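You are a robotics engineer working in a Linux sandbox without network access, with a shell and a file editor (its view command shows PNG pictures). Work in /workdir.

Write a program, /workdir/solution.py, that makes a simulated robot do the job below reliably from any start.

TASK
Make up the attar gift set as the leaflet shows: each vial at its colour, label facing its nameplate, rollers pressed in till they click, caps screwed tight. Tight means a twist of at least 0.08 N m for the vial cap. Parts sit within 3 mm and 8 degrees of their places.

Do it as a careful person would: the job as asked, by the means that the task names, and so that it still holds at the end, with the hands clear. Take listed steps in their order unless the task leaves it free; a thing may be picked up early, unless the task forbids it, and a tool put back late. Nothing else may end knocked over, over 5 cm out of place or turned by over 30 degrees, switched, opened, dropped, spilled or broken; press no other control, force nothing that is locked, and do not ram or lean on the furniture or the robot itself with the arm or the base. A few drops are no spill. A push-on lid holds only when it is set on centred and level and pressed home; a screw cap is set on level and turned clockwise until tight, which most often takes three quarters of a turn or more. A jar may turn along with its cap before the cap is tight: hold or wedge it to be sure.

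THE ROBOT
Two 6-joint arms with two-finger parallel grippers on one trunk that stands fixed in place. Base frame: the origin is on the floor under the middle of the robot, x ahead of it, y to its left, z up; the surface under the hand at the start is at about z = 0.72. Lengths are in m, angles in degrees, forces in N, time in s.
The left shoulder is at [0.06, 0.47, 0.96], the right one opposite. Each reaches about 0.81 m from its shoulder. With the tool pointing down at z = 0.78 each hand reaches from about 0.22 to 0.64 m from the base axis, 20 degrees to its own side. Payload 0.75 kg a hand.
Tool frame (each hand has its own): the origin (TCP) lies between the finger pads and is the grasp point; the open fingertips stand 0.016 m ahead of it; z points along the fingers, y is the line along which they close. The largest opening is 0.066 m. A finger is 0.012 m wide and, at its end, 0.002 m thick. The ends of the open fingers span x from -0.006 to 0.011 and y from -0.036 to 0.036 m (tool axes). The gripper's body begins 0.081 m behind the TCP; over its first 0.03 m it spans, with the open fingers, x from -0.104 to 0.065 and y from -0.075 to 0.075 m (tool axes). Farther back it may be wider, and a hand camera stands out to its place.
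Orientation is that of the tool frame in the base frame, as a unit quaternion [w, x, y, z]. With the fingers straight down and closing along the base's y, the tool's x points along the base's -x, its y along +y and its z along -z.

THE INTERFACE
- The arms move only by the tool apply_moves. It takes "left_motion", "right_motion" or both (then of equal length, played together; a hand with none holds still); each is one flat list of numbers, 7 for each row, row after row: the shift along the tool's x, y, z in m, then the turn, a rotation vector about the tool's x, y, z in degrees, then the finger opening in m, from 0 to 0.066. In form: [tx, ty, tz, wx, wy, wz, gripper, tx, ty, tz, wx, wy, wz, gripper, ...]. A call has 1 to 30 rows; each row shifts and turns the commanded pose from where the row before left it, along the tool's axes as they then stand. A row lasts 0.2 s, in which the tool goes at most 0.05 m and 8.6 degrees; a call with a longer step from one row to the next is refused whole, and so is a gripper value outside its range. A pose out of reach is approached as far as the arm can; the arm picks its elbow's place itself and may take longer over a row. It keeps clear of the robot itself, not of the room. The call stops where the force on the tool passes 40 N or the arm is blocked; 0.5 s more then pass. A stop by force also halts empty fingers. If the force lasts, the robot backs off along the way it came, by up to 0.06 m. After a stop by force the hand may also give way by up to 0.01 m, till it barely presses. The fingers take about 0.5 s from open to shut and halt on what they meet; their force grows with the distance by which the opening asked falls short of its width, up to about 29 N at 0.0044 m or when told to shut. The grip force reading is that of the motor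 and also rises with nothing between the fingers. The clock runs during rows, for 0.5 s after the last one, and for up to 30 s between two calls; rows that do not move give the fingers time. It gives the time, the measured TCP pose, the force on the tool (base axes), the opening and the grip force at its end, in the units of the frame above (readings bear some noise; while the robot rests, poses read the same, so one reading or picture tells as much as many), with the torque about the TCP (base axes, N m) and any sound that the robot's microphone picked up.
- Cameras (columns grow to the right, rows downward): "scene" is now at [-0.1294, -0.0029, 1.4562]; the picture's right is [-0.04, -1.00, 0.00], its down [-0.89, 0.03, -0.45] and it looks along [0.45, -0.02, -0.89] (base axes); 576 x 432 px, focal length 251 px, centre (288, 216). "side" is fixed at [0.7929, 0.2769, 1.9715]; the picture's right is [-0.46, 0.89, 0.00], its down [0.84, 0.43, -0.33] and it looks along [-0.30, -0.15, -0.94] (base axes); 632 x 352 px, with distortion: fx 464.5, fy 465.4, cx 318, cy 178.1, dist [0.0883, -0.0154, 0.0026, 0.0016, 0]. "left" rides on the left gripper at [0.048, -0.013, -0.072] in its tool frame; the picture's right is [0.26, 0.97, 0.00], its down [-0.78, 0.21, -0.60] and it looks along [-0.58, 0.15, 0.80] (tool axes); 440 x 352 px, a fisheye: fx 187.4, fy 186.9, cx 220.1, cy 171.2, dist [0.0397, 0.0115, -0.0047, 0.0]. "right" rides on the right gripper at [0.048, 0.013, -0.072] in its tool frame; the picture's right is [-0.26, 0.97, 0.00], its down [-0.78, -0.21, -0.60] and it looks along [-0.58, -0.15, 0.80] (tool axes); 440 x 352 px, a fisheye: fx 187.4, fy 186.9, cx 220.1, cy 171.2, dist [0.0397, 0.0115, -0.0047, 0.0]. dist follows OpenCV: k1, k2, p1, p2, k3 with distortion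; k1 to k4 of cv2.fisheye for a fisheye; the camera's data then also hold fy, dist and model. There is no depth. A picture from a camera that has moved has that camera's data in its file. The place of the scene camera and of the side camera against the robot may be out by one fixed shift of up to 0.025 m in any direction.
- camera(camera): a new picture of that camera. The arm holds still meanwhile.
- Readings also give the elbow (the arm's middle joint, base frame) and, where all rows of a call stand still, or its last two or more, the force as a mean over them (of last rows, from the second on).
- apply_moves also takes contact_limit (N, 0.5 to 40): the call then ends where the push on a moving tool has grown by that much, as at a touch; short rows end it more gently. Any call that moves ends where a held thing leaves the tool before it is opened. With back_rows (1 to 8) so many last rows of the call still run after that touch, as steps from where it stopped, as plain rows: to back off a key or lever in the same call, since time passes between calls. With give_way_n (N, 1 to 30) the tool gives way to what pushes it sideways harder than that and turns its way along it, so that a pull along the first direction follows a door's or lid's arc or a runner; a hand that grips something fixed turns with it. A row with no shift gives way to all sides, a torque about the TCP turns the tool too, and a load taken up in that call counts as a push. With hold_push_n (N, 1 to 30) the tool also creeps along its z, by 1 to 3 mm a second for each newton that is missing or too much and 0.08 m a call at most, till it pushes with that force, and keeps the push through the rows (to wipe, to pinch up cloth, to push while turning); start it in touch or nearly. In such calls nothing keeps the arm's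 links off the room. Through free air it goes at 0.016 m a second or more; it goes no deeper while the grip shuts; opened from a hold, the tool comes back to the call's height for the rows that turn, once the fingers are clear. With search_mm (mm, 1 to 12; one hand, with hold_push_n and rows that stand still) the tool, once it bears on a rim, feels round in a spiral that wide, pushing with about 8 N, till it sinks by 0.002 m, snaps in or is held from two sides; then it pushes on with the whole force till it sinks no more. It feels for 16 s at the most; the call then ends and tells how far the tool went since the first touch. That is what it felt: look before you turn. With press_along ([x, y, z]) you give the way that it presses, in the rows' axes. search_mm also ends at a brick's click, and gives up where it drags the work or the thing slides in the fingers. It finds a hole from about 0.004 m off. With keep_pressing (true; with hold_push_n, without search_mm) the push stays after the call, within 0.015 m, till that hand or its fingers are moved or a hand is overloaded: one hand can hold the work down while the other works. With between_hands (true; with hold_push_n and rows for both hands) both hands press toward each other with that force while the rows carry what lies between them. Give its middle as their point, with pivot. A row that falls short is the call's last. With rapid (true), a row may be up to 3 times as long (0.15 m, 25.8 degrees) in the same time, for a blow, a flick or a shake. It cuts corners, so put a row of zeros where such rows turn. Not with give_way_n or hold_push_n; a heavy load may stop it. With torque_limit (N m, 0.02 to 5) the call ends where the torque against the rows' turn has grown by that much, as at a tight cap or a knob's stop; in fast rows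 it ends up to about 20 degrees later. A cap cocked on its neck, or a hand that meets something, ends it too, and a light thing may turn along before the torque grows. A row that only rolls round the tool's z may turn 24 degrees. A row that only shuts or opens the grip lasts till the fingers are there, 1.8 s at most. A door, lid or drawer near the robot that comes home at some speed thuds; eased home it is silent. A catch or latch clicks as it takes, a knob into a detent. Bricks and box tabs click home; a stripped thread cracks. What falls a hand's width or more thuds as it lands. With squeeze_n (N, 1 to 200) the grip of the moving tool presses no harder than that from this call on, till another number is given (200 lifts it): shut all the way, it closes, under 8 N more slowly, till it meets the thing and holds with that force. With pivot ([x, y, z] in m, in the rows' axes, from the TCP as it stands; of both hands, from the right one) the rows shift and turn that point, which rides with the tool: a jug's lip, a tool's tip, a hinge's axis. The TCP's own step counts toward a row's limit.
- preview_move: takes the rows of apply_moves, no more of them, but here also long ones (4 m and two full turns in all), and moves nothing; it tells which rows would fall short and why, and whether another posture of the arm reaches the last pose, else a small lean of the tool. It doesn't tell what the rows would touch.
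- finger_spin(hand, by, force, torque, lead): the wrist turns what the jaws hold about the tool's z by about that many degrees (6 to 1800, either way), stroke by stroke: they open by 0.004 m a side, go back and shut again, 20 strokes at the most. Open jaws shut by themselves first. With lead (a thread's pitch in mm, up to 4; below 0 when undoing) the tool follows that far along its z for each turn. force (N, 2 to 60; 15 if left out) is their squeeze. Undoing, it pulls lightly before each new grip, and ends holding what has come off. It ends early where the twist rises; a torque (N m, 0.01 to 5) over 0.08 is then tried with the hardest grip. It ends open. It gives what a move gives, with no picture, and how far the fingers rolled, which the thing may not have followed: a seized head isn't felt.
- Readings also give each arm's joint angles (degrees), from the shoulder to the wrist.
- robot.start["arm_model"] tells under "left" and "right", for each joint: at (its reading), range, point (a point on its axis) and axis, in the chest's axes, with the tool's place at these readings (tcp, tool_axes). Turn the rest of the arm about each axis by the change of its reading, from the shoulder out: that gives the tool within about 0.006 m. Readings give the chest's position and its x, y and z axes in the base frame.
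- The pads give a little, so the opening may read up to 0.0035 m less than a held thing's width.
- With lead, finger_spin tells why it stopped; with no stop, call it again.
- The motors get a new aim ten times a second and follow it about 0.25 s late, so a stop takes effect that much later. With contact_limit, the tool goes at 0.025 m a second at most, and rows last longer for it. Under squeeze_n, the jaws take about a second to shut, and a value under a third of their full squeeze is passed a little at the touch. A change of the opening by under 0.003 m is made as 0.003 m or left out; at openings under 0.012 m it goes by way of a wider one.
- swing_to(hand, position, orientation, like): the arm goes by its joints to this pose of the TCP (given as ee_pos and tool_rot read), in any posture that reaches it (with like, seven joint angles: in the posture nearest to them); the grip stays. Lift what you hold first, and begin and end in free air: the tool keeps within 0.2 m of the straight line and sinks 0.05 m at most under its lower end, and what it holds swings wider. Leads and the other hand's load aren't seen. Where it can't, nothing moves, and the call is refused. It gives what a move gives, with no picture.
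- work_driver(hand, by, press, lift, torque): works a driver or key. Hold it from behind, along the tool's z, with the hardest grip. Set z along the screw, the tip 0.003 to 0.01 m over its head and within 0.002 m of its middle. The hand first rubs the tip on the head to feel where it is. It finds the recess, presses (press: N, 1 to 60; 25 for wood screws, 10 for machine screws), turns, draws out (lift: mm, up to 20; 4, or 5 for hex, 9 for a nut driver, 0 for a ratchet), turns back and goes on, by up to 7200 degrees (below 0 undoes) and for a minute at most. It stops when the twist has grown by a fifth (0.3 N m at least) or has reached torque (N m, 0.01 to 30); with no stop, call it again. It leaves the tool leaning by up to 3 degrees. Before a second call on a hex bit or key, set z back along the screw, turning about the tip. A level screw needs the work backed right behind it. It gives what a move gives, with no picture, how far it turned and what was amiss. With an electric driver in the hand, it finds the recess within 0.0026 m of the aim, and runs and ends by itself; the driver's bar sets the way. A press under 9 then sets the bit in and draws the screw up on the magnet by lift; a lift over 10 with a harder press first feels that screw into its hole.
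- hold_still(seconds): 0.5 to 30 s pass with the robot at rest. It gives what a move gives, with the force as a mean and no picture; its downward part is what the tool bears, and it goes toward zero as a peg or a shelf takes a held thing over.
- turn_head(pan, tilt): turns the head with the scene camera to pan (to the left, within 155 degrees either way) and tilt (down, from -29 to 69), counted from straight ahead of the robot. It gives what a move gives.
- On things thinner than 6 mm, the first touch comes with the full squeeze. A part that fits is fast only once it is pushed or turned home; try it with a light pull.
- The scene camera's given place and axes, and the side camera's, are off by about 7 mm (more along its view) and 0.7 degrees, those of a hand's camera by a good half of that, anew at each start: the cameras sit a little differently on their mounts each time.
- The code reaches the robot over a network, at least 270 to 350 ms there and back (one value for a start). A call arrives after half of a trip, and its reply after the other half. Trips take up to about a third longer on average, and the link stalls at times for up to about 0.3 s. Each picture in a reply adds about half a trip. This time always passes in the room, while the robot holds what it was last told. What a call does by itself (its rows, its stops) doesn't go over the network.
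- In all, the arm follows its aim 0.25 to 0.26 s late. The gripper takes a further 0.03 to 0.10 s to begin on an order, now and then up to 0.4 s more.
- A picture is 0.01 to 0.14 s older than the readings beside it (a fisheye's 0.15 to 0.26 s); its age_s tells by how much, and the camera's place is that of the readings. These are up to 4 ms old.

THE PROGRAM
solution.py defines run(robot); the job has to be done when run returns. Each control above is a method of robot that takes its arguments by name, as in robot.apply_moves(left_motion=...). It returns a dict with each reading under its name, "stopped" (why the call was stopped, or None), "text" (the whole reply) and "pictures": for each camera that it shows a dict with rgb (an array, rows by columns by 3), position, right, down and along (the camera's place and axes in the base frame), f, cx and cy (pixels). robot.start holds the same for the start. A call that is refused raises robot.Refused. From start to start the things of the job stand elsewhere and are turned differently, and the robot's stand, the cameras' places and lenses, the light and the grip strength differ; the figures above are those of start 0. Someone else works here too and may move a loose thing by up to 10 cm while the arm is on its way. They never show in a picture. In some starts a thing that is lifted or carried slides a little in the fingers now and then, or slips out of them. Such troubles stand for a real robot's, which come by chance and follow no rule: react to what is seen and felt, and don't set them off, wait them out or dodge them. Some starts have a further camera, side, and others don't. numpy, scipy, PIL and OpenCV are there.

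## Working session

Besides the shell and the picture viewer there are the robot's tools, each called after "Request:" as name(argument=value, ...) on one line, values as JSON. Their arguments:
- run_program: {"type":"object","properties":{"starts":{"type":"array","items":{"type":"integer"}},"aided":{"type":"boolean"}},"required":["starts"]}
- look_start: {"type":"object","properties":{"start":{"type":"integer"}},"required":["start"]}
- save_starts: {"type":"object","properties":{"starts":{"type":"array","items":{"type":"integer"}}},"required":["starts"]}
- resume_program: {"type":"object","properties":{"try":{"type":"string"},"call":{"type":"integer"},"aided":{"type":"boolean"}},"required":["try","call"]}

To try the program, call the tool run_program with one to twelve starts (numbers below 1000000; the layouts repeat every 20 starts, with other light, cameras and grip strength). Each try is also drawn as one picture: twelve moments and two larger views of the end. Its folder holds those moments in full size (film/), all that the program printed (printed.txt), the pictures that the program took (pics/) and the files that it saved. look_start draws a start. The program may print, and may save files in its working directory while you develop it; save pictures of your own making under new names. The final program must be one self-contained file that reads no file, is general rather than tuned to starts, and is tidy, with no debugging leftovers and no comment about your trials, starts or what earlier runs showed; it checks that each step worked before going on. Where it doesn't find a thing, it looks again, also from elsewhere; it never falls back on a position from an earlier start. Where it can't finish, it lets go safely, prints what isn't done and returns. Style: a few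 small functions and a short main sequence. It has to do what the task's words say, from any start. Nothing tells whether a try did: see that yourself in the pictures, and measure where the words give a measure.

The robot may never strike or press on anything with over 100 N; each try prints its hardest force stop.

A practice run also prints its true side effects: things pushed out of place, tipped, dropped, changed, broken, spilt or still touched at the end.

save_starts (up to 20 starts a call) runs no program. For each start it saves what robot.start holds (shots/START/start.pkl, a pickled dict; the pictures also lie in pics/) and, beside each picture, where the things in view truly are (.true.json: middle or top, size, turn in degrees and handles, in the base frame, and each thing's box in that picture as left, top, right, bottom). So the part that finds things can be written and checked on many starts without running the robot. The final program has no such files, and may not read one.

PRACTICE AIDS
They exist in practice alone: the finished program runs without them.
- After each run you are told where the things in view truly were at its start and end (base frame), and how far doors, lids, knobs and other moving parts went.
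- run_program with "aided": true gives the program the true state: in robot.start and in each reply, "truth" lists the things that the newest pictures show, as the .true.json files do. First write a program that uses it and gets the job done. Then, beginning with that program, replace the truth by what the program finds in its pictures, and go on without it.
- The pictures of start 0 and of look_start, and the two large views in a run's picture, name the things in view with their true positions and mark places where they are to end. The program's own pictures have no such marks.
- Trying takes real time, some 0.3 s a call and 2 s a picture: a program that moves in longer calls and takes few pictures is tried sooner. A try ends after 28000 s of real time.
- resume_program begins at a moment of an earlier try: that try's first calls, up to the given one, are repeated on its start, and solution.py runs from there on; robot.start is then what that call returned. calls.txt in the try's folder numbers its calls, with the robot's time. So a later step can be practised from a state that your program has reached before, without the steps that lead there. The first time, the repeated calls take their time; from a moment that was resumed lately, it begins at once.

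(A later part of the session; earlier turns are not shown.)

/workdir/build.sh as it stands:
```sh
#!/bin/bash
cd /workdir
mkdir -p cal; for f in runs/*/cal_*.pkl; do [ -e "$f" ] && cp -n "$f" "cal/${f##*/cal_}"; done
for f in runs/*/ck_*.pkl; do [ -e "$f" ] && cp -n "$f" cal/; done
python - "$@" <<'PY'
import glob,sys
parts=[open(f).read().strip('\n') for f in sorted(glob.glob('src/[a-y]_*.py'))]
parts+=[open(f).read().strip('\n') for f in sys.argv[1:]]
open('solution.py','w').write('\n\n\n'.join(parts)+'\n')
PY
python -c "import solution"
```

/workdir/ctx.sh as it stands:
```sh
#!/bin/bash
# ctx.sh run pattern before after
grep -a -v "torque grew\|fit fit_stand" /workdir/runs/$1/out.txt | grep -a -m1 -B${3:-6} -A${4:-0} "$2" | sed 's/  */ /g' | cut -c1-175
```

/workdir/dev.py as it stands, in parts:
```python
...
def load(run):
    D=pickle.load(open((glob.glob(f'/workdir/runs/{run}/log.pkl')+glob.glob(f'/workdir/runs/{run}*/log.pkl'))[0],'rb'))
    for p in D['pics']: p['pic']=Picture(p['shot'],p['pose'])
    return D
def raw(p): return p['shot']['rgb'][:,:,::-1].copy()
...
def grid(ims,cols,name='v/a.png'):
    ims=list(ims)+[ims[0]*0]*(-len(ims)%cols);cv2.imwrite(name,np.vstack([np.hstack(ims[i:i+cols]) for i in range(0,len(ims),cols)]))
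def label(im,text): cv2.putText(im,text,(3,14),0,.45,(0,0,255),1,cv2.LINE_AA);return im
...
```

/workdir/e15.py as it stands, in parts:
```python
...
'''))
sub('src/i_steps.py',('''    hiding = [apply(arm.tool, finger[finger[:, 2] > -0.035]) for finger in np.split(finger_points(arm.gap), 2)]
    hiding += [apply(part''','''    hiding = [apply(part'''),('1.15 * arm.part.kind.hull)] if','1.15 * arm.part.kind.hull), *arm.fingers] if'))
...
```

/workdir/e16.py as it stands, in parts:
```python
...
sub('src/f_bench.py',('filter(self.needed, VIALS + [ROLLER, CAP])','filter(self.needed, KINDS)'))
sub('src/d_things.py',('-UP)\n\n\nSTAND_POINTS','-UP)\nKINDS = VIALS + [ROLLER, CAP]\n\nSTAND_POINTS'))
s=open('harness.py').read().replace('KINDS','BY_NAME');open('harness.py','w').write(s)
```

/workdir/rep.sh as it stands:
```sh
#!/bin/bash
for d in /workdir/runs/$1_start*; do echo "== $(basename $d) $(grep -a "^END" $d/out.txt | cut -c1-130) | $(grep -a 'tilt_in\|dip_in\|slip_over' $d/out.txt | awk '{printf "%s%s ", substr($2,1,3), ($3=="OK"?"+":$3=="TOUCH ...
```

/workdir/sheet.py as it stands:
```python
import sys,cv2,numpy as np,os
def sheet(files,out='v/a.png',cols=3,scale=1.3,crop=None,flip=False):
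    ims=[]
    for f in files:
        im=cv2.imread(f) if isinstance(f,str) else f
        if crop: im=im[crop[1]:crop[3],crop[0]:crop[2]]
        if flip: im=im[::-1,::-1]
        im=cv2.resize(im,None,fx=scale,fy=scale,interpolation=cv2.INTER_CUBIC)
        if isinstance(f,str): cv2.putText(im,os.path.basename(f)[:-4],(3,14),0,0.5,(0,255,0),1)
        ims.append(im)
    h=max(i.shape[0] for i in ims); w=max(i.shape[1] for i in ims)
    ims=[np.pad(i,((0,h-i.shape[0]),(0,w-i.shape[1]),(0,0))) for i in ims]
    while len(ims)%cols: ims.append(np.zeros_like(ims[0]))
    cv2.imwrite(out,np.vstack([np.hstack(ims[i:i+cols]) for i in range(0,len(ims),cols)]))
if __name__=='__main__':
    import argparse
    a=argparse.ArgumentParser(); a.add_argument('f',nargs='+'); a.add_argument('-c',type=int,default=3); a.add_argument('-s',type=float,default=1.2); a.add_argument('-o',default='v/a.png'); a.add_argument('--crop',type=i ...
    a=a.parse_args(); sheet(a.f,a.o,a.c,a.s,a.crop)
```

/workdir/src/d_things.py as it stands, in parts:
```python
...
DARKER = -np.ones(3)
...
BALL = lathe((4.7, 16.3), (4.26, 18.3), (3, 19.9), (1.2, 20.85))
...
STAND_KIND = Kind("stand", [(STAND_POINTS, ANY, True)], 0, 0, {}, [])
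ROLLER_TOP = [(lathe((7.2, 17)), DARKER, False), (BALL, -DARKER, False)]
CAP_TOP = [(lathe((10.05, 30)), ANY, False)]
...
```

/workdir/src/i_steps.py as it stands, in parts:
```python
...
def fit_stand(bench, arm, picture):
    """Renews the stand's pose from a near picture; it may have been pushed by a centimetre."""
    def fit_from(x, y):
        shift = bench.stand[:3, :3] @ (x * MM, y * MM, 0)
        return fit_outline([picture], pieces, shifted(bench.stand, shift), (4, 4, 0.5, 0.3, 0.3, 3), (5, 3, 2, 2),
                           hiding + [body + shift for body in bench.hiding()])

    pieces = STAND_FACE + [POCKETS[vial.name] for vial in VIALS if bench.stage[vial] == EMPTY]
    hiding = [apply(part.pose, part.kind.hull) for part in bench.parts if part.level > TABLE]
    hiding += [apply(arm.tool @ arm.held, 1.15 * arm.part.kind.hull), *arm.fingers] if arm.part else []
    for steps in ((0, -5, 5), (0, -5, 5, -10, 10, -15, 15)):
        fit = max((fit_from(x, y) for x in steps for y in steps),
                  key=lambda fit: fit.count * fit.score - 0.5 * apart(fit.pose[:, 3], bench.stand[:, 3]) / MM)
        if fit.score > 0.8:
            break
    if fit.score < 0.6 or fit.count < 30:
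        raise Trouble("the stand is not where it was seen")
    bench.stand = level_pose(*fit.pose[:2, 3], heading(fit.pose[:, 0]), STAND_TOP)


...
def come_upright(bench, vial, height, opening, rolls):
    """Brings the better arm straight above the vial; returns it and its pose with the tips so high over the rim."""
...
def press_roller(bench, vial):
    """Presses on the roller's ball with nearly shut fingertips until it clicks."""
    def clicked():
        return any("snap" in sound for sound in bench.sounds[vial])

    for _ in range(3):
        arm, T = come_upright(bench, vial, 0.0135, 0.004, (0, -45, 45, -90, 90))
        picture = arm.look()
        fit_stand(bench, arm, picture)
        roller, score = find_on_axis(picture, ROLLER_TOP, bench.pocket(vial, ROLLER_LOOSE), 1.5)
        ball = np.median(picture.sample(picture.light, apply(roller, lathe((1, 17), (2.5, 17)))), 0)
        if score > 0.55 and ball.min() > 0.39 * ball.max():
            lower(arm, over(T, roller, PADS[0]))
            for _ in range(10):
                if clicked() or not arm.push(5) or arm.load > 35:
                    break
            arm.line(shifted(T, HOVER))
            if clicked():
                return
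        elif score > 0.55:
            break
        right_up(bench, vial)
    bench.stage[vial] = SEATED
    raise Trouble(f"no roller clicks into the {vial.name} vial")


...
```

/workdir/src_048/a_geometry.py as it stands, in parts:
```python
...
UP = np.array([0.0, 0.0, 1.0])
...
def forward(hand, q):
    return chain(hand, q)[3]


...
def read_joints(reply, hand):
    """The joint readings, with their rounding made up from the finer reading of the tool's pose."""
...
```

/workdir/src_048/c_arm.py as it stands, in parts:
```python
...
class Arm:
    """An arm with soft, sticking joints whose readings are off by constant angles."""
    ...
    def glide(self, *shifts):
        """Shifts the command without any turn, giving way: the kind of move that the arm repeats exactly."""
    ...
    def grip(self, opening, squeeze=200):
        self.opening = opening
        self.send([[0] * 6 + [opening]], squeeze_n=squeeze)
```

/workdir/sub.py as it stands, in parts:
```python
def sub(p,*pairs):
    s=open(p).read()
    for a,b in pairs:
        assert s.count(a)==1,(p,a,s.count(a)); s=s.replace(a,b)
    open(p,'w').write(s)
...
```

```bash
cd /workdir && python - <<'E'
from sub import *
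sub('src/d_things.py',('(BALL, -DARKER, False)]','(BALL * [0.94, 0.94, 1], -DARKER, False)]'))
sub('src/i_steps.py',('fit.count < 30:','fit.count < 8:'),
('''    for _ in range(3):
        arm, T = come_upright(bench, vial, 0.0135, 0.004, (0, -45, 45, -90, 90))''','''    for rolls in ((0, -45, 45, -90, 90), (-90, 90), (45, -45)):
        arm, T = come_upright(bench, vial, 0.0135, 0.004, rolls)'''))
E
./dbuild.sh; rm -f runs/04[0-6]_*/log.pkl; grep -a "dip_in\|neck score\|PLAN roller" runs/050_start76/out.txt | sed 's/  */ /g' | cut -c1-120 | tail -32
```

```text
PLAN roller left stage pitch 90 cost 5.2 [0.59 0.38 0.73] [0.4 0.25 0.73] cam z 0.00 -0.00
PLAN roller left final pitch 55 cost 0.4 [0.39 0.25 0.73] [ 0.29 -0.03 0.78] cam z -0.57 0.82
 axis n358 neck score 0.95 [0.56 0.64]
 dip_in roller TOUCH n365 calls 6 depth 1.1 ahead 2.6 left 2.4 Fz 9.3
 axis n368 neck score 0.95 [0.73 0.21]
 dip_in roller OK n375 calls 6 depth 5.7 ahead 0.2 left -0.3 Fz 3.4
PLAN roller left stage pitch 105 cost 6.4 [0.52 0.06 0.73] [0.45 0.07 0.73] cam z -0.26 -0.26
PLAN roller right final pitch 50 cost 0.5 [0.45 0.07 0.73] [ 0.29 -0.08 0.78] cam z -0.64 0.77
 axis n435 neck score 0.81 [0.44 0.45]
 dip_in roller TOUCH n444 calls 8 depth -0.5 ahead 0.1 left -0.7 Fz 9.8
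 axis n447 neck score 0.74 [0.43 0.73]
 dip_in roller MISSED n456 calls 8 depth -0.0 ahead 0.5 left -1.2 Fz 10.9
 axis n459 neck score 0.79 [0.55 0.52]
 dip_in roller MISSED n467 calls 7 depth 0.2 ahead 0.1 left 0.1 Fz 11.0
 axis n470 neck score 0.79 [0.47 0.86]
 dip_in roller MISSED n476 calls 5 depth -0.3 ahead 0.4 left 0.1 Fz 10.4
 axis n479 neck score 0.81 [0.57 0.83]
 dip_in roller OK n484 calls 4 depth 5.3 ahead 0.4 left 0.5 Fz 3.5
PLAN roller right final pitch 55 cost 0.3 [ 0.36 -0.05 0.73] [ 0.29 -0.14 0.78] cam z -0.57 0.82
 axis n517 neck score 0.95 [-0.27 -0.54]
 dip_in roller TOUCH n524 calls 6 depth -0.1 ahead -0.7 left -0.6 Fz 12.5
 axis n527 neck score 0.90 [-0. 0.2]
 dip_in roller MISSED n536 calls 8 depth 0.2 ahead 0.0 left 0.4 Fz 12.1
 axis n539 neck score 0.90 [0.15 0.33]
 dip_in roller MISSED n548 calls 8 depth -0.1 ahead -0.1 left 0.0 Fz 11.9
 axis n551 neck score 0.97 [0.24 0.61]
 dip_in roller MISSED n558 calls 6 depth 0.1 ahead 0.4 left 0.2 Fz 11.4
 axis n561 neck score 0.90 [0.34 0.73]
 dip_in roller OK n566 calls 4 depth 4.9 ahead 0.1 left -0.0 Fz 4.4
```

Request:
run_program(starts=[80,81,82,83,84,85,86,87,88,89], aided=true)

```text
start 80: the program ran to its end; ended at 2112 s after 1007 calls; force stops 0; side effects: none; picture: runs/051_start80/film.png
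truly, at the start (base frame, m): attar gift stand middle [0.485, 0.002, 0.732], turned 151.0 degrees; rose attar vial middle [0.527, -0.17, 0.75], turned 90.0 degrees; jasmine attar vial middle [0.567, -0.125, 0.75], turned 30.0 degrees; khus attar vial middle [0.291, -0.125, 0.75], turned -87.0 degrees; roller plug middle [0.428, 0.217, 0.727], turned -162.0 degrees; vial cap middle [0.281, 0.079, 0.731], turned 138.0 degrees; roller plug middle [0.479, 0.336, 0.727], turned -47.0 degrees; vial cap middle [0.38, 0.214, 0.731], turned 80.0 degrees; roller plug middle [0.3, 0.26, 0.727], turned -111.0 degrees; vial cap middle [0.446, 0.422, 0.731], turned -178.0 degrees
truly, at the end (base frame, m): attar gift stand middle [0.342, -0.041, 0.732], turned -174.0 degrees; rose attar vial middle [0.398, -0.035, 0.758], turned -173.0 degrees; jasmine attar vial middle [0.342, -0.041, 0.758], turned -176.0 degrees; khus attar vial middle [0.287, -0.046, 0.758], turned -178.0 degrees; roller plug middle [0.287, -0.046, 0.791], turned 37.0 degrees; vial cap middle [0.342, -0.041, 0.791], turned 123.0 degrees; vial cap middle [0.287, -0.046, 0.791], turned -99.0 degrees; vial cap middle [0.398, -0.035, 0.791], turned -77.0 degrees; new dial middle [0.49, -0.49, 0.727], turned -90.0 degrees; knurled dome nut middle [0.42, -0.74, 0.784], turned -90.0 degrees; minute hand middle [0.439, -0.74, 0.774], turned -90.0 degrees; hour hand middle [0.432, -0.74, 0.765], turned -90.0 degrees; knurled ring nut middle [0.42, -0.74, 0.757], turned -90.0 degrees; stained dial middle [0.42, -0.74, 0.757], turned -90.0 degrees; onyx clock case middle [0.414, -0.74, 0.752], turned -90.0 degrees
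91, 791, 791, 791]
[5, 5, 5] troubles 3

start 81: the program ran to its end; ended at 2389 s after 1060 calls; force stops 0; side effects: none; picture: runs/051_start81/film.png
truly, at the start (base frame, m): attar gift stand middle [0.475, 0.044, 0.732], turned -45.0 degrees; rose attar vial middle [0.51, -0.096, 0.75], turned -142.0 degrees; jasmine attar vial middle [0.462, -0.224, 0.75], turned -19.0 degrees; khus attar vial middle [0.478, -0.174, 0.75], turned 129.0 degrees; roller plug middle [0.6, 0.071, 0.727], turned -115.0 degrees; vial cap middle [0.272, 0.041, 0.731], turned 58.0 degrees; roller plug middle [0.572, 0.205, 0.727], turned -78.0 degrees; vial cap middle [0.306, 0.203, 0.731], turned 168.0 degrees; roller plug middle [0.372, 0.171, 0.727], turned 130.0 degrees; vial cap middle [0.368, 0.337, 0.731], turned 107.0 degrees; leaflet middle [0.742, -0.054, 0.853], turned -94.0 degrees
truly, at the end (base frame, m): attar gift stand middle [0.395, -0.034, 0.732], turned -104.0 degrees; rose attar vial middle [0.408, 0.021, 0.758], turned -104.0 degrees; jasmine attar vial middle [0.395, -0.034, 0.758], turned -106.0 degrees; khus attar vial middle [0.381, -0.089, 0.758], turned -105.0 degrees; roller plug middle [0.408, 0.021, 0.791], turned 24.0 degrees; vial cap middle [0.381, -0.089, 0.791], turned -164.0 degrees; roller plug middle [0.381, -0.089, 0.791], turned 101.0 degrees; vial cap middle [0.408, 0.021, 0.791], turned -163.0 degrees; roller plug middle [0.395, -0.034, 0.791], turned 47.0 degrees; vial cap middle [0.395, -0.034, 0.792], turned -92.0 degrees; new dial middle [0.49, -0.49, 0.727], turned -90.0 degrees; knurled dome nut middle [0.42, -0.74, 0.784], turned -90.0 degrees; minute hand middle [0.439, -0.74, 0.774], turned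 -90.0 degrees; hour hand middle [0.432, -0.74, 0.765], turned -90.0 degrees; knurled ring nut middle [0.42, -0.74, 0.757], turned -90.0 degrees; stained dial middle [0.42, -0.74, 0.757], turned -90.0 degrees
91, 791, 791, 792]
[5, 5, 5] troubles 2

start 82: the program ran to its end; ended at 1723 s after 822 calls; force stops 0; side effects: none; picture: runs/051_start82/film.png
truly, at the start (base frame, m): attar gift stand middle [0.515, -0.023, 0.732], turned 20.0 degrees; rose attar vial middle [0.613, -0.146, 0.75], turned -65.0 degrees; jasmine attar vial middle [0.541, -0.142, 0.75], turned -63.0 degrees; khus attar vial middle [0.334, -0.106, 0.75], turned 146.0 degrees; roller plug middle [0.33, -0.003, 0.727], turned 86.0 degrees; vial cap middle [0.38, 0.089, 0.731], turned -49.0 degrees; roller plug middle [0.515, 0.103, 0.727], turned 74.0 degrees; vial cap middle [0.412, 0.213, 0.731], turned -153.0 degrees; roller plug middle [0.494, 0.246, 0.727], turned 146.0 degrees; vial cap middle [0.37, 0.142, 0.731], turned 70.0 degrees; leaflet middle [0.784, 0.14, 0.853], turned -84.0 degrees
truly, at the end (base frame, m): attar gift stand middle [0.397, -0.031, 0.732], turned 95.0 degrees; rose attar vial middle [0.402, -0.086, 0.758], turned 92.0 degrees; jasmine attar vial middle [0.397, -0.031, 0.758], turned 92.0 degrees; khus attar vial middle [0.392, 0.026, 0.758], turned 94.0 degrees; vial cap middle [0.397, -0.031, 0.791], turned -133.0 degrees; vial cap middle [0.402, -0.086, 0.791], turned -28.0 degrees; vial cap middle [0.392, 0.026, 0.791], turned -138.0 degrees; new dial middle [0.54, -0.49, 0.727], turned -90.0 degrees; knurled dome nut middle [0.47, -0.74, 0.784], turned -90.0 degrees; minute hand middle [0.489, -0.74, 0.774], turned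 -90.0 degrees; hour hand middle [0.482, -0.74, 0.765], turned -90.0 degrees; knurled ring nut middle [0.47, -0.74, 0.757], turned -90.0 degrees; stained dial middle [0.47, -0.74, 0.757], turned -90.0 degrees; onyx clock case middle [0.464, -0.74, 0.752], turned -90.0 degrees
91, 791, 791, 791]
[5, 5, 5] troubles 0

start 83: the program ran to its end; ended at 1826 s after 875 calls; force stops 0; side effects: none; picture: runs/051_start83/film.png
truly, at the start (base frame, m): attar gift stand middle [0.47, 0.029, 0.732], turned 16.0 degrees; rose attar vial middle [0.435, -0.089, 0.75], turned -83.0 degrees; jasmine attar vial middle [0.495, -0.102, 0.75], turned 66.0 degrees; khus attar vial middle [0.416, -0.166, 0.75], turned -28.0 degrees; roller plug middle [0.455, 0.365, 0.727], turned -12.0 degrees; vial cap middle [0.326, 0.075, 0.731], turned -139.0 degrees; roller plug middle [0.467, 0.265, 0.727], turned 133.0 degrees; vial cap middle [0.4, 0.196, 0.731], turned 109.0 degrees; roller plug middle [0.348, 0.274, 0.727], turned 137.0 degrees; vial cap middle [0.327, 0.204, 0.731], turned 90.0 degrees
truly, at the end (base frame, m): attar gift stand middle [0.344, -0.06, 0.732], turned 45.0 degrees; rose attar vial middle [0.304, -0.099, 0.758], turned 42.0 degrees; jasmine attar vial middle [0.344, -0.059, 0.758], turned 43.0 degrees; khus attar vial middle [0.384, -0.02, 0.758], turned 42.0 degrees; vial cap middle [0.304, -0.099, 0.791], turned -122.0 degrees; vial cap middle [0.344, -0.059, 0.791], turned -102.0 degrees; vial cap middle [0.384, -0.02, 0.792], turned -116.0 degrees; new dial middle [0.49, -0.49, 0.727], turned -90.0 degrees; knurled dome nut middle [0.42, -0.74, 0.784], turned -90.0 degrees; minute hand middle [0.439, -0.74, 0.774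], turned -90.0 degrees; hour hand middle [0.432, -0.74, 0.765], turned -90.0 degrees; knurled ring nut middle [0.42, -0.74, 0.757], turned -90.0 degrees; stained dial middle [0.42, -0.74, 0.757], turned -90.0 degrees; onyx clock case middle [0.414, -0.74, 0.752], turned -90.0 degrees
91, 791, 791, 792]
[5, 5, 5] troubles 1

start 84: the program ran to its end; ended at 1720 s after 829 calls; force stops 0; side effects: none; picture: runs/051_start84/film.png
truly, at the start (base frame, m): attar gift stand middle [0.418, 0.071, 0.732], turned 106.0 degrees; rose attar vial middle [0.495, -0.154, 0.75], turned -127.0 degrees; jasmine attar vial middle [0.521, -0.228, 0.75], turned -134.0 degrees; khus attar vial middle [0.426, -0.205, 0.75], turned -69.0 degrees; vial cap middle [0.56, 0.116, 0.731], turned -116.0 degrees; roller plug middle [0.579, 0.233, 0.727], turned 65.0 degrees; vial cap middle [0.288, 0.205, 0.731], turned -103.0 degrees; roller plug middle [0.266, 0.145, 0.727], turned 78.0 degrees; vial cap middle [0.379, 0.225, 0.731], turned -125.0 degrees
truly, at the end (base frame, m): attar gift stand middle [0.344, -0.012, 0.732], turned 121.0 degrees; rose attar vial middle [0.372, -0.06, 0.758], turned 122.0 degrees; jasmine attar vial middle [0.344, -0.012, 0.758], turned 117.0 degrees; khus attar vial middle [0.316, 0.036, 0.758], turned 120.0 degrees; vial cap middle [0.316, 0.036, 0.791], turned -133.0 degrees; vial cap middle [0.372, -0.06, 0.791], turned -119.0 degrees; vial cap middle [0.344, -0.012, 0.791], turned -139.0 degrees; new dial middle [0.49, -0.49, 0.727], turned -90.0 degrees; knurled dome nut middle [0.42, -0.74, 0.784], turned -90.0 degrees; minute hand middle [0.439, -0.74, 0.774], turned -90.0 degrees; hour hand middle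 [0.432, -0.74, 0.765], turned -90.0 degrees; knurled ring nut middle [0.42, -0.74, 0.757], turned -90.0 degrees; stained dial middle [0.42, -0.74, 0.757], turned -90.0 degrees; onyx clock case middle [0.414, -0.74, 0.752], turned -90.0 degrees
91, 791, 791, 791]
[5, 5, 5] troubles 0

start 85: the program ran to its end; ended at 1853 s after 923 calls; force stops 0; side effects: none; picture: runs/051_start85/film.png
truly, at the start (base frame, m): attar gift stand middle [0.519, 0.009, 0.732], turned 95.0 degrees; rose attar vial middle [0.502, -0.22, 0.75], turned -153.0 degrees; jasmine attar vial middle [0.563, -0.15, 0.75], turned 93.0 degrees; khus attar vial middle [0.369, -0.1, 0.75], turned -34.0 degrees; roller plug middle [0.307, 0.32, 0.727], turned -55.0 degrees; vial cap middle [0.468, 0.265, 0.731], turned 64.0 degrees; roller plug middle [0.604, 0.164, 0.727], turned -30.0 degrees; vial cap middle [0.457, 0.342, 0.731], turned -31.0 degrees; vial cap middle [0.6, 0.399, 0.731], turned 126.0 degrees
truly, at the end (base frame, m): attar gift stand middle [0.352, -0.029, 0.732], turned 82.0 degrees; rose attar vial middle [0.345, -0.084, 0.758], turned 79.0 degrees; jasmine attar vial middle [0.352, -0.029, 0.758], turned 83.0 degrees; khus attar vial middle [0.361, 0.026, 0.758], turned 82.0 degrees; vial cap middle [0.345, -0.084, 0.791], turned -134.0 degrees; vial cap middle [0.352, -0.029, 0.792], turned -138.0 degrees; vial cap middle [0.361, 0.026, 0.791], turned 175.0 degrees; new dial middle [0.54, -0.44, 0.727], turned -90.0 degrees; knurled dome nut middle [0.47, -0.69, 0.784], turned -90.0 degrees; minute hand middle [0.49, -0.69, 0.774], turned -90.0 degrees; hour hand middle [0.482, -0.69, 0.765], turned -90.0 degrees; knurled ring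 nut middle [0.47, -0.69, 0.757], turned -90.0 degrees; stained dial middle [0.47, -0.69, 0.757], turned -90.0 degrees; onyx clock case middle [0.464, -0.69, 0.752], turned -90.0 degrees
91, 791, 791, 792]
[5, 5, 5] troubles 1

start 86: the program ran to its end; ended at 1607 s after 781 calls; force stops 0; side effects: none; picture: runs/051_start86/film.png
truly, at the start (base frame, m): attar gift stand middle [0.504, -0.091, 0.732], turned -27.0 degrees; rose attar vial middle [0.519, -0.312, 0.75], turned -47.0 degrees; jasmine attar vial middle [0.589, -0.197, 0.75], turned 29.0 degrees; khus attar vial middle [0.305, -0.122, 0.75], turned -130.0 degrees; roller plug middle [0.336, 0.087, 0.727], turned -84.0 degrees; vial cap middle [0.341, 0.142, 0.731], turned -57.0 degrees; roller plug middle [0.385, 0.208, 0.727], turned -104.0 degrees; vial cap middle [0.415, 0.153, 0.731], turned 71.0 degrees; roller plug middle [0.544, 0.008, 0.727], turned 31.0 degrees; vial cap middle [0.422, 0.278, 0.731], turned 176.0 degrees
truly, at the end (base frame, m): attar gift stand middle [0.348, -0.02, 0.732], turned -25.0 degrees; rose attar vial middle [0.297, 0.004, 0.758], turned -27.0 degrees; jasmine attar vial middle [0.348, -0.02, 0.758], turned -26.0 degrees; khus attar vial middle [0.399, -0.044, 0.758], turned -28.0 degrees; vial cap middle [0.297, 0.004, 0.792], turned -159.0 degrees; vial cap middle [0.399, -0.044, 0.792], turned -110.0 degrees; vial cap middle [0.348, -0.02, 0.791], turned -125.0 degrees; new dial middle [0.49, -0.49, 0.727], turned -90.0 degrees; knurled dome nut middle [0.42, -0.74, 0.784], turned -90.0 degrees; minute hand middle [0.439, -0.74, 0.774], turned -90.0 degrees; hour hand middle [0.432, -0.74, 0.765], turned -90.0 degrees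; knurled ring nut middle [0.42, -0.74, 0.757], turned -90.0 degrees; stained dial middle [0.42, -0.74, 0.757], turned -90.0 degrees; onyx clock case middle [0.414, -0.74, 0.752], turned -90.0 degrees
91, 791, 792, 792]
[5, 5, 5] troubles 0

start 87: the program ran to its end; ended at 1795 s after 863 calls; force stops 0; side effects: none; picture: runs/051_start87/film.png
truly, at the start (base frame, m): attar gift stand middle [0.403, -0.007, 0.732], turned -180.0 degrees; rose attar vial middle [0.477, -0.293, 0.75], turned 173.0 degrees; jasmine attar vial middle [0.384, -0.173, 0.75], turned -121.0 degrees; khus attar vial middle [0.26, -0.127, 0.75], turned -56.0 degrees; roller plug middle [0.517, 0.099, 0.727], turned 145.0 degrees; vial cap middle [0.321, 0.139, 0.731], turned 136.0 degrees; vial cap middle [0.357, 0.079, 0.731], turned -29.0 degrees; roller plug middle [0.282, -0.001, 0.727], turned -122.0 degrees; vial cap middle [0.342, 0.284, 0.731], turned -42.0 degrees
truly, at the end (base frame, m): attar gift stand middle [0.378, -0.072, 0.732], turned 146.0 degrees; rose attar vial middle [0.424, -0.104, 0.758], turned 145.0 degrees; jasmine attar vial middle [0.377, -0.072, 0.758], turned 145.0 degrees; khus attar vial middle [0.331, -0.041, 0.758], turned 145.0 degrees; vial cap middle [0.331, -0.041, 0.791], turned -158.0 degrees; vial cap middle [0.424, -0.104, 0.791], turned -111.0 degrees; vial cap middle [0.377, -0.072, 0.791], turned -122.0 degrees; new dial middle [0.49, -0.49, 0.727], turned -90.0 degrees; knurled dome nut middle [0.42, -0.74, 0.784], turned -90.0 degrees; minute hand middle [0.44, -0.74, 0.774], turned -90.0 degrees; hour hand middle [0.432, -0.74, 0.765], turned -90.0 degrees; knurled ring nut middle [0.42, -0.74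, 0.757], turned -90.0 degrees; stained dial middle [0.42, -0.74, 0.757], turned -90.0 degrees; onyx clock case middle [0.414, -0.74, 0.752], turned -90.0 degrees
91, 791, 791, 791]
[5, 5, 5] troubles 0

start 88: the program ran to its end; ended at 1888 s after 912 calls; force stops 0; side effects: none; picture: runs/051_start88/film.png
truly, at the start (base frame, m): attar gift stand middle [0.482, 0.092, 0.732], turned -104.0 degrees; rose attar vial middle [0.436, -0.184, 0.75], turned -104.0 degrees; jasmine attar vial middle [0.484, -0.076, 0.75], turned -167.0 degrees; khus attar vial middle [0.325, -0.122, 0.75], turned -46.0 degrees; roller plug middle [0.247, 0.059, 0.727], turned 176.0 degrees; vial cap middle [0.326, 0.135, 0.731], turned -42.0 degrees; roller plug middle [0.391, 0.355, 0.727], turned -90.0 degrees; vial cap middle [0.235, 0.126, 0.731], turned -178.0 degrees; roller plug middle [0.294, -0.01, 0.727], turned -164.0 degrees; vial cap middle [0.314, 0.247, 0.731], turned 72.0 degrees; leaflet middle [0.727, 0.089, 0.853], turned -92.0 degrees
truly, at the end (base frame, m): attar gift stand middle [0.379, -0.029, 0.732], turned -75.0 degrees; rose attar vial middle [0.365, 0.025, 0.758], turned -75.0 degrees; jasmine attar vial middle [0.379, -0.029, 0.758], turned -75.0 degrees; khus attar vial middle [0.393, -0.083, 0.758], turned -78.0 degrees; roller plug middle [0.393, -0.083, 0.791], turned -40.0 degrees; vial cap middle [0.365, 0.025, 0.791], turned -121.0 degrees; vial cap middle [0.393, -0.083, 0.791], turned 163.0 degrees; vial cap middle [0.379, -0.029, 0.791], turned -65.0 degrees; new dial middle [0.44, -0.44, 0.727], turned -90.0 degrees; knurled dome nut middle [0.37, -0.69, 0.784], turned -90.0 degrees; minute hand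 middle [0.39, -0.69, 0.774], turned -90.0 degrees; hour hand middle [0.382, -0.69, 0.765], turned -90.0 degrees; knurled ring nut middle [0.37, -0.69, 0.757], turned -90.0 degrees; stained dial middle [0.37, -0.69, 0.757], turned -90.0 degrees; onyx clock case middle [0.364, -0.69, 0.752], turned -90.0 degrees; leaflet middle [0.719, -0.69, 0.853], turned -90.0 degrees
91, 791, 791, 791]
[5, 5, 5] troubles 0

start 89: the program ran to its end; ended at 1936 s after 918 calls; force stops 0; side effects: none; picture: runs/051_start89/film.png
truly, at the start (base frame, m): attar gift stand middle [0.489, 0.013, 0.732], turned -86.0 degrees; rose attar vial middle [0.417, -0.181, 0.75], turned 142.0 degrees; jasmine attar vial middle [0.511, -0.17, 0.75], turned -44.0 degrees; khus attar vial middle [0.309, -0.157, 0.75], turned -20.0 degrees; roller plug middle [0.395, 0.138, 0.727], turned 102.0 degrees; vial cap middle [0.367, 0.057, 0.731], turned 4.0 degrees; roller plug middle [0.415, 0.22, 0.727], turned -123.0 degrees; vial cap middle [0.257, 0.138, 0.731], turned 104.0 degrees; roller plug middle [0.28, -0.045, 0.727], turned 39.0 degrees; vial cap middle [0.4, 0.317, 0.731], turned 41.0 degrees; new dial middle [0.44, -0.49, 0.727], turned -90.0 degrees; leaflet middle [0.74, 0.006, 0.853], turned -95.0 degrees
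truly, at the end (base frame, m): attar gift stand middle [0.344, -0.021, 0.732], turned -41.0 degrees; rose attar vial middle [0.302, 0.016, 0.758], turned -43.0 degrees; jasmine attar vial middle [0.344, -0.02, 0.758], turned -42.0 degrees; khus attar vial middle [0.386, -0.058, 0.758], turned -42.0 degrees; vial cap middle [0.386, -0.058, 0.791], turned -132.0 degrees; vial cap middle [0.344, -0.02, 0.792], turned -109.0 degrees; vial cap middle [0.302, 0.016, 0.792], turned -156.0 degrees; new dial middle [0.44, -0.49, 0.727], turned -90.0 degrees; knurled dome nut middle [0.37, -0.74, 0.784], turned -90.0 degrees; minute hand middle [0.39, -0.74, 0.774], turned -90.0 degrees; hour hand middle [0.382, -0.74, 0.765], turned -90.0 degrees; knurled ring nut middle [0.37, -0.74, 0.757], turned -90.0 degrees; stained dial middle [0.37, -0.74, 0.757], turned -90.0 degrees; onyx clock case middle [0.364, -0.74, 0.752], turned -90.0 degrees; leaflet middle [0.719, -0.74, 0.853], turned -90.0 degrees
58, 791, 792, 792]
[5, 5, 5] troubles 0
```

```bash
cd /workdir && ./rep.sh 051 | sed 's/ z \[.*\] |/ |/; s/| turns.*//; s/END.*troubles//' | cut -c1-160; grep -ah -B2 TROUBLE runs/051_*/out.txt | grep -av TROUBLE | sed 's/  */ /g' | cut -c1-130
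```

```text
== 051_start80  3 yaws [1, -2, -4] | ros+ jas+ khu+ rol. rol+ rol. rol+ rol. rol. rol+ rol. rol+ cap+ cap+ cap+ 
TROUBLE n249 the roller is not where it was seen
TROUBLE n340 no roller clicks into the khus vial
TROUBLE n399 the jasmine vial's neck is not where it should be
== 051_start81  2 yaws [0, -2, -1] | ros- ros+ jas+ khu+ rol. rol+ rol. rol- rol- rol- rol- rol- rol- rol- rol- rol. rol- rol+ rol. rol+ cap+ cap- cap+ cap+ 
TROUBLE n87 the arm was stopped on its way
TROUBLE n431 the roller does not find the jasmine vial's neck
== 051_start82  0 yaws [-3, -3, -1] | ros+ jas+ khu+ rol. rol+ rol. rol+ rol. rol+ cap+ cap+ cap+ 
== 051_start83  1 yaws [-3, -2, -3] | ros+ jas+ khu+ rol. rol+ rol. rol+ rol. rol+ cap+ cap+ cap+ 
TROUBLE n78 the stand is not where it was seen
SWEEP roller [0.46 0.26 0.73] shift [-24.54  -4.77   0.  ] left z [-0. -0. -1.]
== 051_start84  0 yaws [1, -4, -1] | ros+ jas+ khu+ rol. rol+ rol. rol+ rol. rol+ cap+ cap+ cap+ 
== 051_start85  1 yaws [-3, 1, 0] | ros+ jas+ khu+ rol. rol- rol- rol+ rol. rol+ rol. rol+ cap+ cap+ cap+ 
SWEEP roller [0.52 0.26 0.73] shift [-60.97 -51.8    0.  ] left z [-0. -0. -1.]
TROUBLE n216 the roller is not where it was seen
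== 051_start86  0 yaws [-2, -1, -3] | ros+ jas- jas+ khu+ rol. rol+ rol. rol+ rol. rol+ cap+ cap+ cap+ 
== 051_start87  0 yaws [-1, -1, -1] | ros+ jas+ khu+ rol. rol- rol+ rol. rol+ rol. rol+ cap+ cap+ cap+ 
== 051_start88  0 yaws [0, 0, -3] | ros+ jas+ khu+ rol. rol+ rol. rol- rol+ rol. rol- rol- rol+ cap+ cap+ cap+ 
== 051_start89  0 yaws [-2, -1, -1] | ros+ jas+ khu+ rol. rol- rol- rol- rol- rol+ rol. rol+ rol. rol- rol+ cap+ cap+ cap+ 
 [240] ['heard: snap']
CHECKPOINT 311 call 242 t 519.2
--
 fit(0.99 141 moved 2.8) stand n340 est [337.47 -45.98 732. ] tilt 0 yaw -175 true-est [2.53 0.98 0. ] tilt 0 yaw -175.0
 axis n340 roller score 0.73 [-2.5 -3.1]
--
 fit(1.00 54 moved 0.3) stand n399 est [340.23 -45.97 732. ] tilt 0 yaw -174 true-est [-0.23 0.97 0. ] tilt 0 yaw -175.0
 axis n399 neck score 0.49 [0.81 0.48]
--
 fit(0.88 481 moved 1.1) stand n78 est [471.24 39.56 732. ] tilt 0 yaw -44 true-est [3.76 4.44 0. ] tilt 0 yaw -45.0
 [87] stopped in row 7 (left hand): the held thing left the tool
--
 axis n421 neck score 0.88 [1.45 0.09]
 dip_in roller MISSED n430 calls 8 depth 0.3 ahead 1.3 left 0.8 Fz 8.5
--
 fit(0.96 298 moved 1.2) stand n76 est [465.92 27.38 732. ] tilt 0 yaw 17 true-est [4.08 1.62 0. ] tilt 0 yaw 16.0
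 fit(0.30 152 moved 12.0) stand n78 est [465.92 27.38 732. ] tilt 0 yaw 17 true-est [62.08 71.62 0. ] tilt 0 yaw 16.0
--
 inspected(3, True) roller n201 est [523.76 263.51 726.87] tilt 90 yaw 95 true-est [-0.76 -3.51 0.13] tilt 90 yaw -174.0
SWEEP roller [0.52 0.26 0.73] shift [-60.97 -51.8 0. ] left z [-0. -0. -1.]
```

```bash
cd /workdir && export OMP_NUM_THREADS=1; ./ctx.sh 051_start80 "TROUBLE n340" 15 18 | cut -c1-150; echo; grep -a -B42 "TROUBLE n431" runs/051_start81/out.txt | grep -av "again" | sed 's/  */ /g; s/ est \[[^]]*\]//' | cut -c1-120
```

```text
 inspected(3, True) roller n307 est [561.79 370.73 726.92] tilt 90 yaw 174 true-est [ 1.21 -0.73 0.08] tilt 90 yaw 85.0
PLAN roller left final pitch 65 cost 4.3 [0.57 0.37 0.73] [ 0.28 -0.05 0.78] cam z -0.42 0.91
 again 0.97 [ 1.7 -0.54 -0.18]
 held roller n318 est [307.82 11.15 816.63] tilt 3 yaw -116 true-est [ 0.18 0.85 -0.63] tilt 2 yaw -100.0
 fit(1.00 24 moved 1.3) stand n318 est [340.05 -46.22 732. ] tilt 0 yaw -174 true-est [-0.05 1.22 0. ] tilt 0 yaw -175.0
 axis n318 neck score 1.00 [-0.11 0.45]
 dip_in roller TOUCH n324 calls 5 depth -0.7 ahead 2.0 left 3.0 Fz 8.8
 held roller n327 est [309.36 1. 825.45] tilt 1 yaw -115 true-est [0.64 2. 0.55] tilt 2 yaw -99.0
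 fit(1.00 36 moved 0.8) stand n327 est [340.05 -47.06 732. ] tilt 0 yaw -175 true-est [-0.05 2.06 0. ] tilt 0 yaw -175.0
 axis n327 neck score 1.00 [0.81 0.09]
 dip_in roller OK n332 calls 4 depth 4.6 ahead 1.0 left 0.1 Fz 4.8
 released roller n336 est [284.33 -51.93 793.93] tilt 0 yaw -114 true-est [ 30.67 85.93 -64.93] tilt 132 yaw 172.0
CHECKPOINT 312 call 337 t 719.5
 fit(0.99 141 moved 2.8) stand n340 est [337.47 -45.98 732. ] tilt 0 yaw -175 true-est [2.53 0.98 0. ] tilt 0 yaw -175.0
 axis n340 roller score 0.73 [-2.5 -3.1]
TROUBLE n340 no roller clicks into the khus vial
Setback: no roller clicks into the khus vial.
 fit(0.91 268 moved 1.3) stand n345 est [339.83 -45.6 732. ] tilt 0 yaw -174 true-est [0.17 0.6 0. ] tilt 0 yaw -175.0
survey ['cap 1.88 [0.38 0.21]', 'cap 1.86 [0.28 0.08]', 'cap 1.60 [0.44 0.42]', 'roller 1.59 [0.43 0.22]', 'roller 1.44 [0.32 0.03]']
 inspected(3, True) roller n377 est [427.13 217.14 726.94] tilt 90 yaw 20 true-est [ 0.87 -0.14 0.06] tilt 90 yaw -162.0
PLAN roller left final pitch 55 cost 0.7 [0.42 0.21 0.73] [ 0.34 -0.05 0.78] cam z -0.57 0.82
 again 0.57 [-2.84 -1.85 -0.35]
 held roller n387 est [348.98 0.57 822.6 ] tilt 1 yaw -100 true-est [ 0.02 0.43 -0.6 ] tilt 2 yaw 68.0
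 fit(1.00 53 moved 0.8) stand n387 est [340.25 -46.26 732. ] tilt 0 yaw -175 true-est [-0.25 1.26 0. ] tilt 0 yaw -175.0
 axis n387 neck score 0.54 [0.3 0.7]
 dip_in roller TOUCH n396 calls 8 depth -1.4 ahead 1.2 left 1.7 Fz 9.4
 held roller n399 est [348.69 -3.85 822.91] tilt 0 yaw -99 true-est [0.31 0.85 1.09] tilt 1 yaw 68.0
 fit(1.00 54 moved 0.3) stand n399 est [340.23 -45.97 732. ] tilt 0 yaw -174 true-est [-0.23 0.97 0. ] tilt 0 yaw -175.0
 axis n399 neck score 0.49 [0.81 0.48]
TROUBLE n399 the jasmine vial's neck is not where it should be
Setback: the jasmine vial's neck is not where it should be.
 released roller n410 est [389.61 60.31 727.66] tilt 90 yaw 60 true-est [ 0.39 1.69 -0.66] tilt 90 yaw 148.0
 fit(0.88 261 moved 1.9) stand n414 est [340.15 -45.68 732. ] tilt 0 yaw -174 true-est [-0.15 0.68 0. ] tilt 0 yaw -175.0
survey ['cap 1.94 [0.44 0.42]', 'cap 1.86 [0.28 0.08]', 'cap 1.67 [0.38 0.21]', 'roller 1.59 [0.39 0.06]', 'roller 1.43 [0.32 0.03]']

 axis n308 roller score 0.98 [1.23 0.34]
 [315] ['heard: snap']
CHECKPOINT 311 call 317 t 699.4
 inspected(3, True) roller n323 tilt 90 yaw 102 true-est [3.21 3.27 0.39] tilt 90 yaw -78.0
PLAN roller left final pitch 55 cost 1.0 [0.57 0.19 0.73] [ 0.37 -0.02 0.78] cam z -0.57 0.82
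 held roller n336 tilt 1 yaw -83 true-est [ 3.37 2.49 -1.15] tilt 1 yaw 98.0
 fit(0.95 124 moved 1.5) stand n336 tilt 0 yaw -83 true-est [3.82 3.2 0. ] tilt 0 yaw -83.0
 axis n336 neck score 0.88 [ 0.71 -0.92]
 dip_in roller TOUCH n343 calls 6 depth -1.2 ahead 2.4 left 0.3 Fz 11.9
 held roller n346 tilt 1 yaw -83 true-est [2.9 3.93 0.86] tilt 2 yaw 98.0
 fit(0.94 124 moved 0.5) stand n346 tilt 0 yaw -83 true-est [3.45 3.5 0. ] tilt 0 yaw -83.0
 axis n346 neck score 0.83 [ 1. -0.32]
 dip_in roller MISSED n351 calls 4 depth -0.2 ahead 1.6 left -0.1 Fz 9.2
 held roller n354 tilt 0 yaw -83 true-est [ 2.13 4.62 -0.29] tilt 2 yaw 98.0
 fit(0.89 124 moved 0.4) stand n354 tilt 0 yaw -82 true-est [3.44 3.92 0. ] tilt 0 yaw -83.0
 axis n354 neck score 0.85 [ 1.1 -0.45]
 dip_in roller MISSED n361 calls 6 depth 0.0 ahead 1.3 left -0.3 Fz 8.7
 held roller n364 tilt 1 yaw -82 true-est [ 2.17 4.32 -0.14] tilt 2 yaw 99.0
 fit(0.87 116 moved 0.2) stand n364 tilt 0 yaw -82 true-est [3.24 3.9 0. ] tilt 0 yaw -83.0
 axis n364 neck score 0.85 [ 1.14 -0.49]
 dip_in roller MISSED n373 calls 8 depth -0.0 ahead 0.6 left 0.5 Fz 9.1
 held roller n376 tilt 0 yaw -83 true-est [1.84 3.69 0.98] tilt 3 yaw 99.0
 fit(0.91 124 moved 0.6) stand n376 tilt 0 yaw -82 true-est [2.73 3.6 0. ] tilt 0 yaw -83.0
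 axis n376 neck score 0.80 [ 1.19 -0.2 ]
 dip_in roller MISSED n385 calls 8 depth 0.1 ahead 1.7 left 0.5 Fz 8.2
 held roller n388 tilt 1 yaw -82 true-est [2.8 4.35 0.86] tilt 3 yaw 99.0
 fit(0.95 128 moved 0.9) stand n388 tilt 0 yaw -83 true-est [3.55 4. 0. ] tilt 0 yaw -83.0
 axis n388 neck score 0.73 [1.28 0.15]
 dip_in roller MISSED n397 calls 8 depth -0.3 ahead 1.5 left 0.9 Fz 8.0
 held roller n400 tilt 1 yaw -83 true-est [2.7 4.95 1.01] tilt 3 yaw 99.0
 fit(0.98 129 moved 0.2) stand n400 tilt 0 yaw -82 true-est [3.61 4.14 0. ] tilt 0 yaw -83.0
 axis n400 neck score 0.85 [ 1.44 -0.22]
 dip_in roller MISSED n409 calls 8 depth 0.2 ahead 1.0 left -0.0 Fz 8.3
 held roller n412 tilt 1 yaw -83 true-est [2.59 3.87 0.59] tilt 3 yaw 113.0
 fit(0.95 128 moved 1.2) stand n412 tilt 0 yaw -83 true-est [2.94 3.17 0. ] tilt 0 yaw -83.0
 axis n412 neck score 0.85 [ 0.89 -0.53]
 dip_in roller MISSED n418 calls 5 depth -0.3 ahead 1.4 left -0.1 Fz 8.4
 held roller n421 tilt 0 yaw -83 true-est [2.68 4.49 0.31] tilt 4 yaw 113.0
 fit(0.95 129 moved 1.2) stand n421 tilt 0 yaw -82 true-est [3.32 3.27 0. ] tilt 0 yaw -83.0
 axis n421 neck score 0.88 [1.45 0.09]
 dip_in roller MISSED n430 calls 8 depth 0.3 ahead 1.3 left 0.8 Fz 8.5
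TROUBLE n431 the roller does not find the jasmine vial's neck
```

```bash
cd /workdir && export OMP_NUM_THREADS=1; cat > t81.py <<'E'
from dev import *
D=pickle.load(open('runs/051_start80/log.pkl','rb'))
p=[p for p in D['pics'] if p['n']==336][0]; off=D['cal']['left'][0]
for c in D['log']:
    if 322<=c[1]<=336:
        r=c[4]
        if 'left_ee_pos' not in r: continue
        T=forward('left',read_joints(r,'left')+off)
        print(c[1],c[2],(T@p['held'])[:3,3]*1e3,r['left_opening'],r['left_contact_force'],[ (t['centre'],t['tilt']) for t in (r.get('truth') or []) if 'plug' in t['name'] and abs(t['centre'][0]-.29)<.04 and t['centre'][1]<.06], [l for l in r['text'].split('\n') if 'heard' in l])
ims=[label(cv2.resize(raw(q),None,fx=1.3,fy=1.3),str(q['n'])) for q in D['pics'] if q['n'] in (327,336)]
grid(ims,2)
E
python t81.py
```

```text
322 apply_moves [287.94 -54.26 791.82] 0.0128 [-3.3, 4.5, 2.6] [([0.289, -0.053, 0.803], 2)] []
323 apply_moves [288.64 -53.8  791.55] 0.0128 [-3.5, 4.6, 2.2] [([0.289, -0.052, 0.802], 2)] []
324 apply_moves [290.35 -56.72 788.02] 0.0132 [-4.7, 5.3, 8.8] [([0.291, -0.055, 0.799], 2)] []
325 apply_moves [290.95 -58.11 812.32] 0.0132 [4.2, -5.7, -5.4] [([0.292, -0.057, 0.823], 2)] []
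326 apply_moves [309.48   1.08 814.96] 0.0128 [4.7, -5.1, -5.3] [([0.31, 0.002, 0.826], 2)] []
328 apply_moves [281.08 -51.96 807.17] 0.0132 [-3.2, 4.2, 1.9] [([0.282, -0.051, 0.818], 2)] []
329 apply_moves [284.91 -50.43 797.2 ] 0.0132 [-3.4, 5.0, 3.2] [([0.286, -0.049, 0.808], 2)] []
330 apply_moves [287.75 -49.83 792.1 ] 0.0132 [-3.0, 4.6, 2.5] [([0.288, -0.049, 0.803], 2)] []
331 apply_moves [284.99 -50.92 792.98] 0.0132 [-2.6, 3.6, 3.0] [([0.285, -0.049, 0.804], 2)] []
332 apply_moves [284.37 -51.97 783.43] 0.0132 [-3.7, 4.4, 4.8] [([0.285, -0.05, 0.794], 3)] []
333 apply_moves [284.27 -51.85 783.32] 0.0172 [0.2, 0.8, 0.0] [([0.303, 0.017, 0.734], 40)] []
334 apply_moves [284.16 -51.98 783.66] 0.026 [-0.7, 0.8, 1.5] [([0.32, 0.035, 0.729], 132)] []
335 apply_moves [284.48 -52.84 829.43] 0.026 [5.0, -5.7, -4.8] [([0.315, 0.034, 0.729], 132)] []
```

View /workdir/v/a.png

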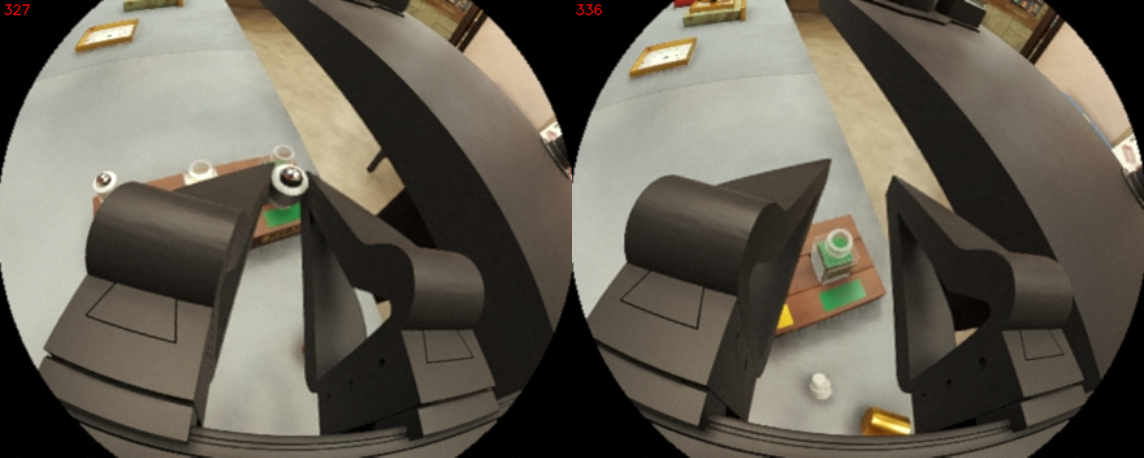

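```bash
cd /workdir && sed -n '328,336p' runs/051_start80/calls.txt | cut -c1-140; cat > exp.py <<'E'
VARIANT = 'same'
def main(robot):
    D = pickle.load(open('/workdir/v/r80.pkl', 'rb'))
    arm = Arm(robot, 'left'); arm.offset, arm.mount, arm.mount_error = D['cal']; arm.held = D['held']; arm.opening = 0
    def say(tag):
        r = arm.reply
        print(tag, (arm.tool @ arm.held)[:3, 3] * 1e3, arm.gap, r['left_contact_force'], [(t['centre'], t['tilt']) for t in r['truth'] if ('plug' in t['name'] or 'khus' in t['name']) and abs(t['centre'][0] - .29) < .05 and t['centre'][1] < .07])
    say('start')
    if VARIANT == 'soft': arm.grip(0, 3); say('soft')
    if VARIANT == 'deeper': arm.glide(-0.003 * UP); say('deeper')
    w = arm.gap
    for room in (0.004, 0.013): arm.grip(w + room); say('open')
E
python - <<'E'
import pickle
D=pickle.load(open('/workdir/runs/051_start80/log.pkl','rb'))
pickle.dump(dict(cal=D['cal']['left'],held=[p for p in D['pics'] if p['n']==336][0]['held']),open('/workdir/v/r80.pkl','wb'))
E
./build.sh harness.py exp.py
```

```text
328 700.2 s apply_moves
329 701.5 s apply_moves
330 706.0 s apply_moves
331 710.8 s apply_moves
332 712.3 s apply_moves
333 714.0 s apply_moves
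334 715.2 s apply_moves
335 717.7 s apply_moves
336 718.0 s camera
```

Request:
resume_program(try="051_start80", call=332, aided=true)

```text
start 80: the program ran to its end; ended at 715 s after 2 calls; force stops 0; side effects: none; picture: runs/052_start80/film.png
truly, at the start (base frame, m): attar gift stand middle [0.485, 0.002, 0.732], turned 151.0 degrees; rose attar vial middle [0.527, -0.17, 0.75], turned 90.0 degrees; jasmine attar vial middle [0.567, -0.125, 0.75], turned 30.0 degrees; khus attar vial middle [0.291, -0.125, 0.75], turned -87.0 degrees; roller plug middle [0.428, 0.217, 0.727], turned -162.0 degrees; vial cap middle [0.281, 0.079, 0.731], turned 138.0 degrees; roller plug middle [0.479, 0.336, 0.727], turned -47.0 degrees; vial cap middle [0.38, 0.214, 0.731], turned 80.0 degrees; roller plug middle [0.3, 0.26, 0.727], turned -111.0 degrees; vial cap middle [0.446, 0.422, 0.731], turned -178.0 degrees
truly, at the end (base frame, m): attar gift stand middle [0.34, -0.045, 0.732], turned -175.0 degrees; rose attar vial middle [0.396, -0.04, 0.758], turned -175.0 degrees; jasmine attar vial middle [0.34, -0.045, 0.758], turned -175.0 degrees; khus attar vial middle [0.283, -0.05, 0.758], turned -176.0 degrees; roller plug middle [0.428, 0.217, 0.727], turned -162.0 degrees; vial cap middle [0.281, 0.079, 0.731], turned 138.0 degrees; roller plug middle [0.321, 0.035, 0.729], turned 164.0 degrees; vial cap middle [0.38, 0.214, 0.731], turned 80.0 degrees; roller plug middle [0.396, -0.04, 0.791], turned 63.0 degrees; vial cap middle [0.446, 0.422, 0.731], turned -178.0 degrees; new dial middle [0.49, -0.49, 0.727], turned -90.0 degrees; knurled dome nut middle [0.42, -0.74, 0.784], turned -90.0 degrees; minute hand middle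 [0.439, -0.74, 0.774], turned -90.0 degrees; hour hand middle [0.432, -0.74, 0.765], turned -90.0 degrees; knurled ring nut middle [0.42, -0.74, 0.757], turned -90.0 degrees; stained dial middle [0.42, -0.74, 0.757], turned -90.0 degrees
758], 0), ([0.325, 0.038, 0.729], 132)]
```

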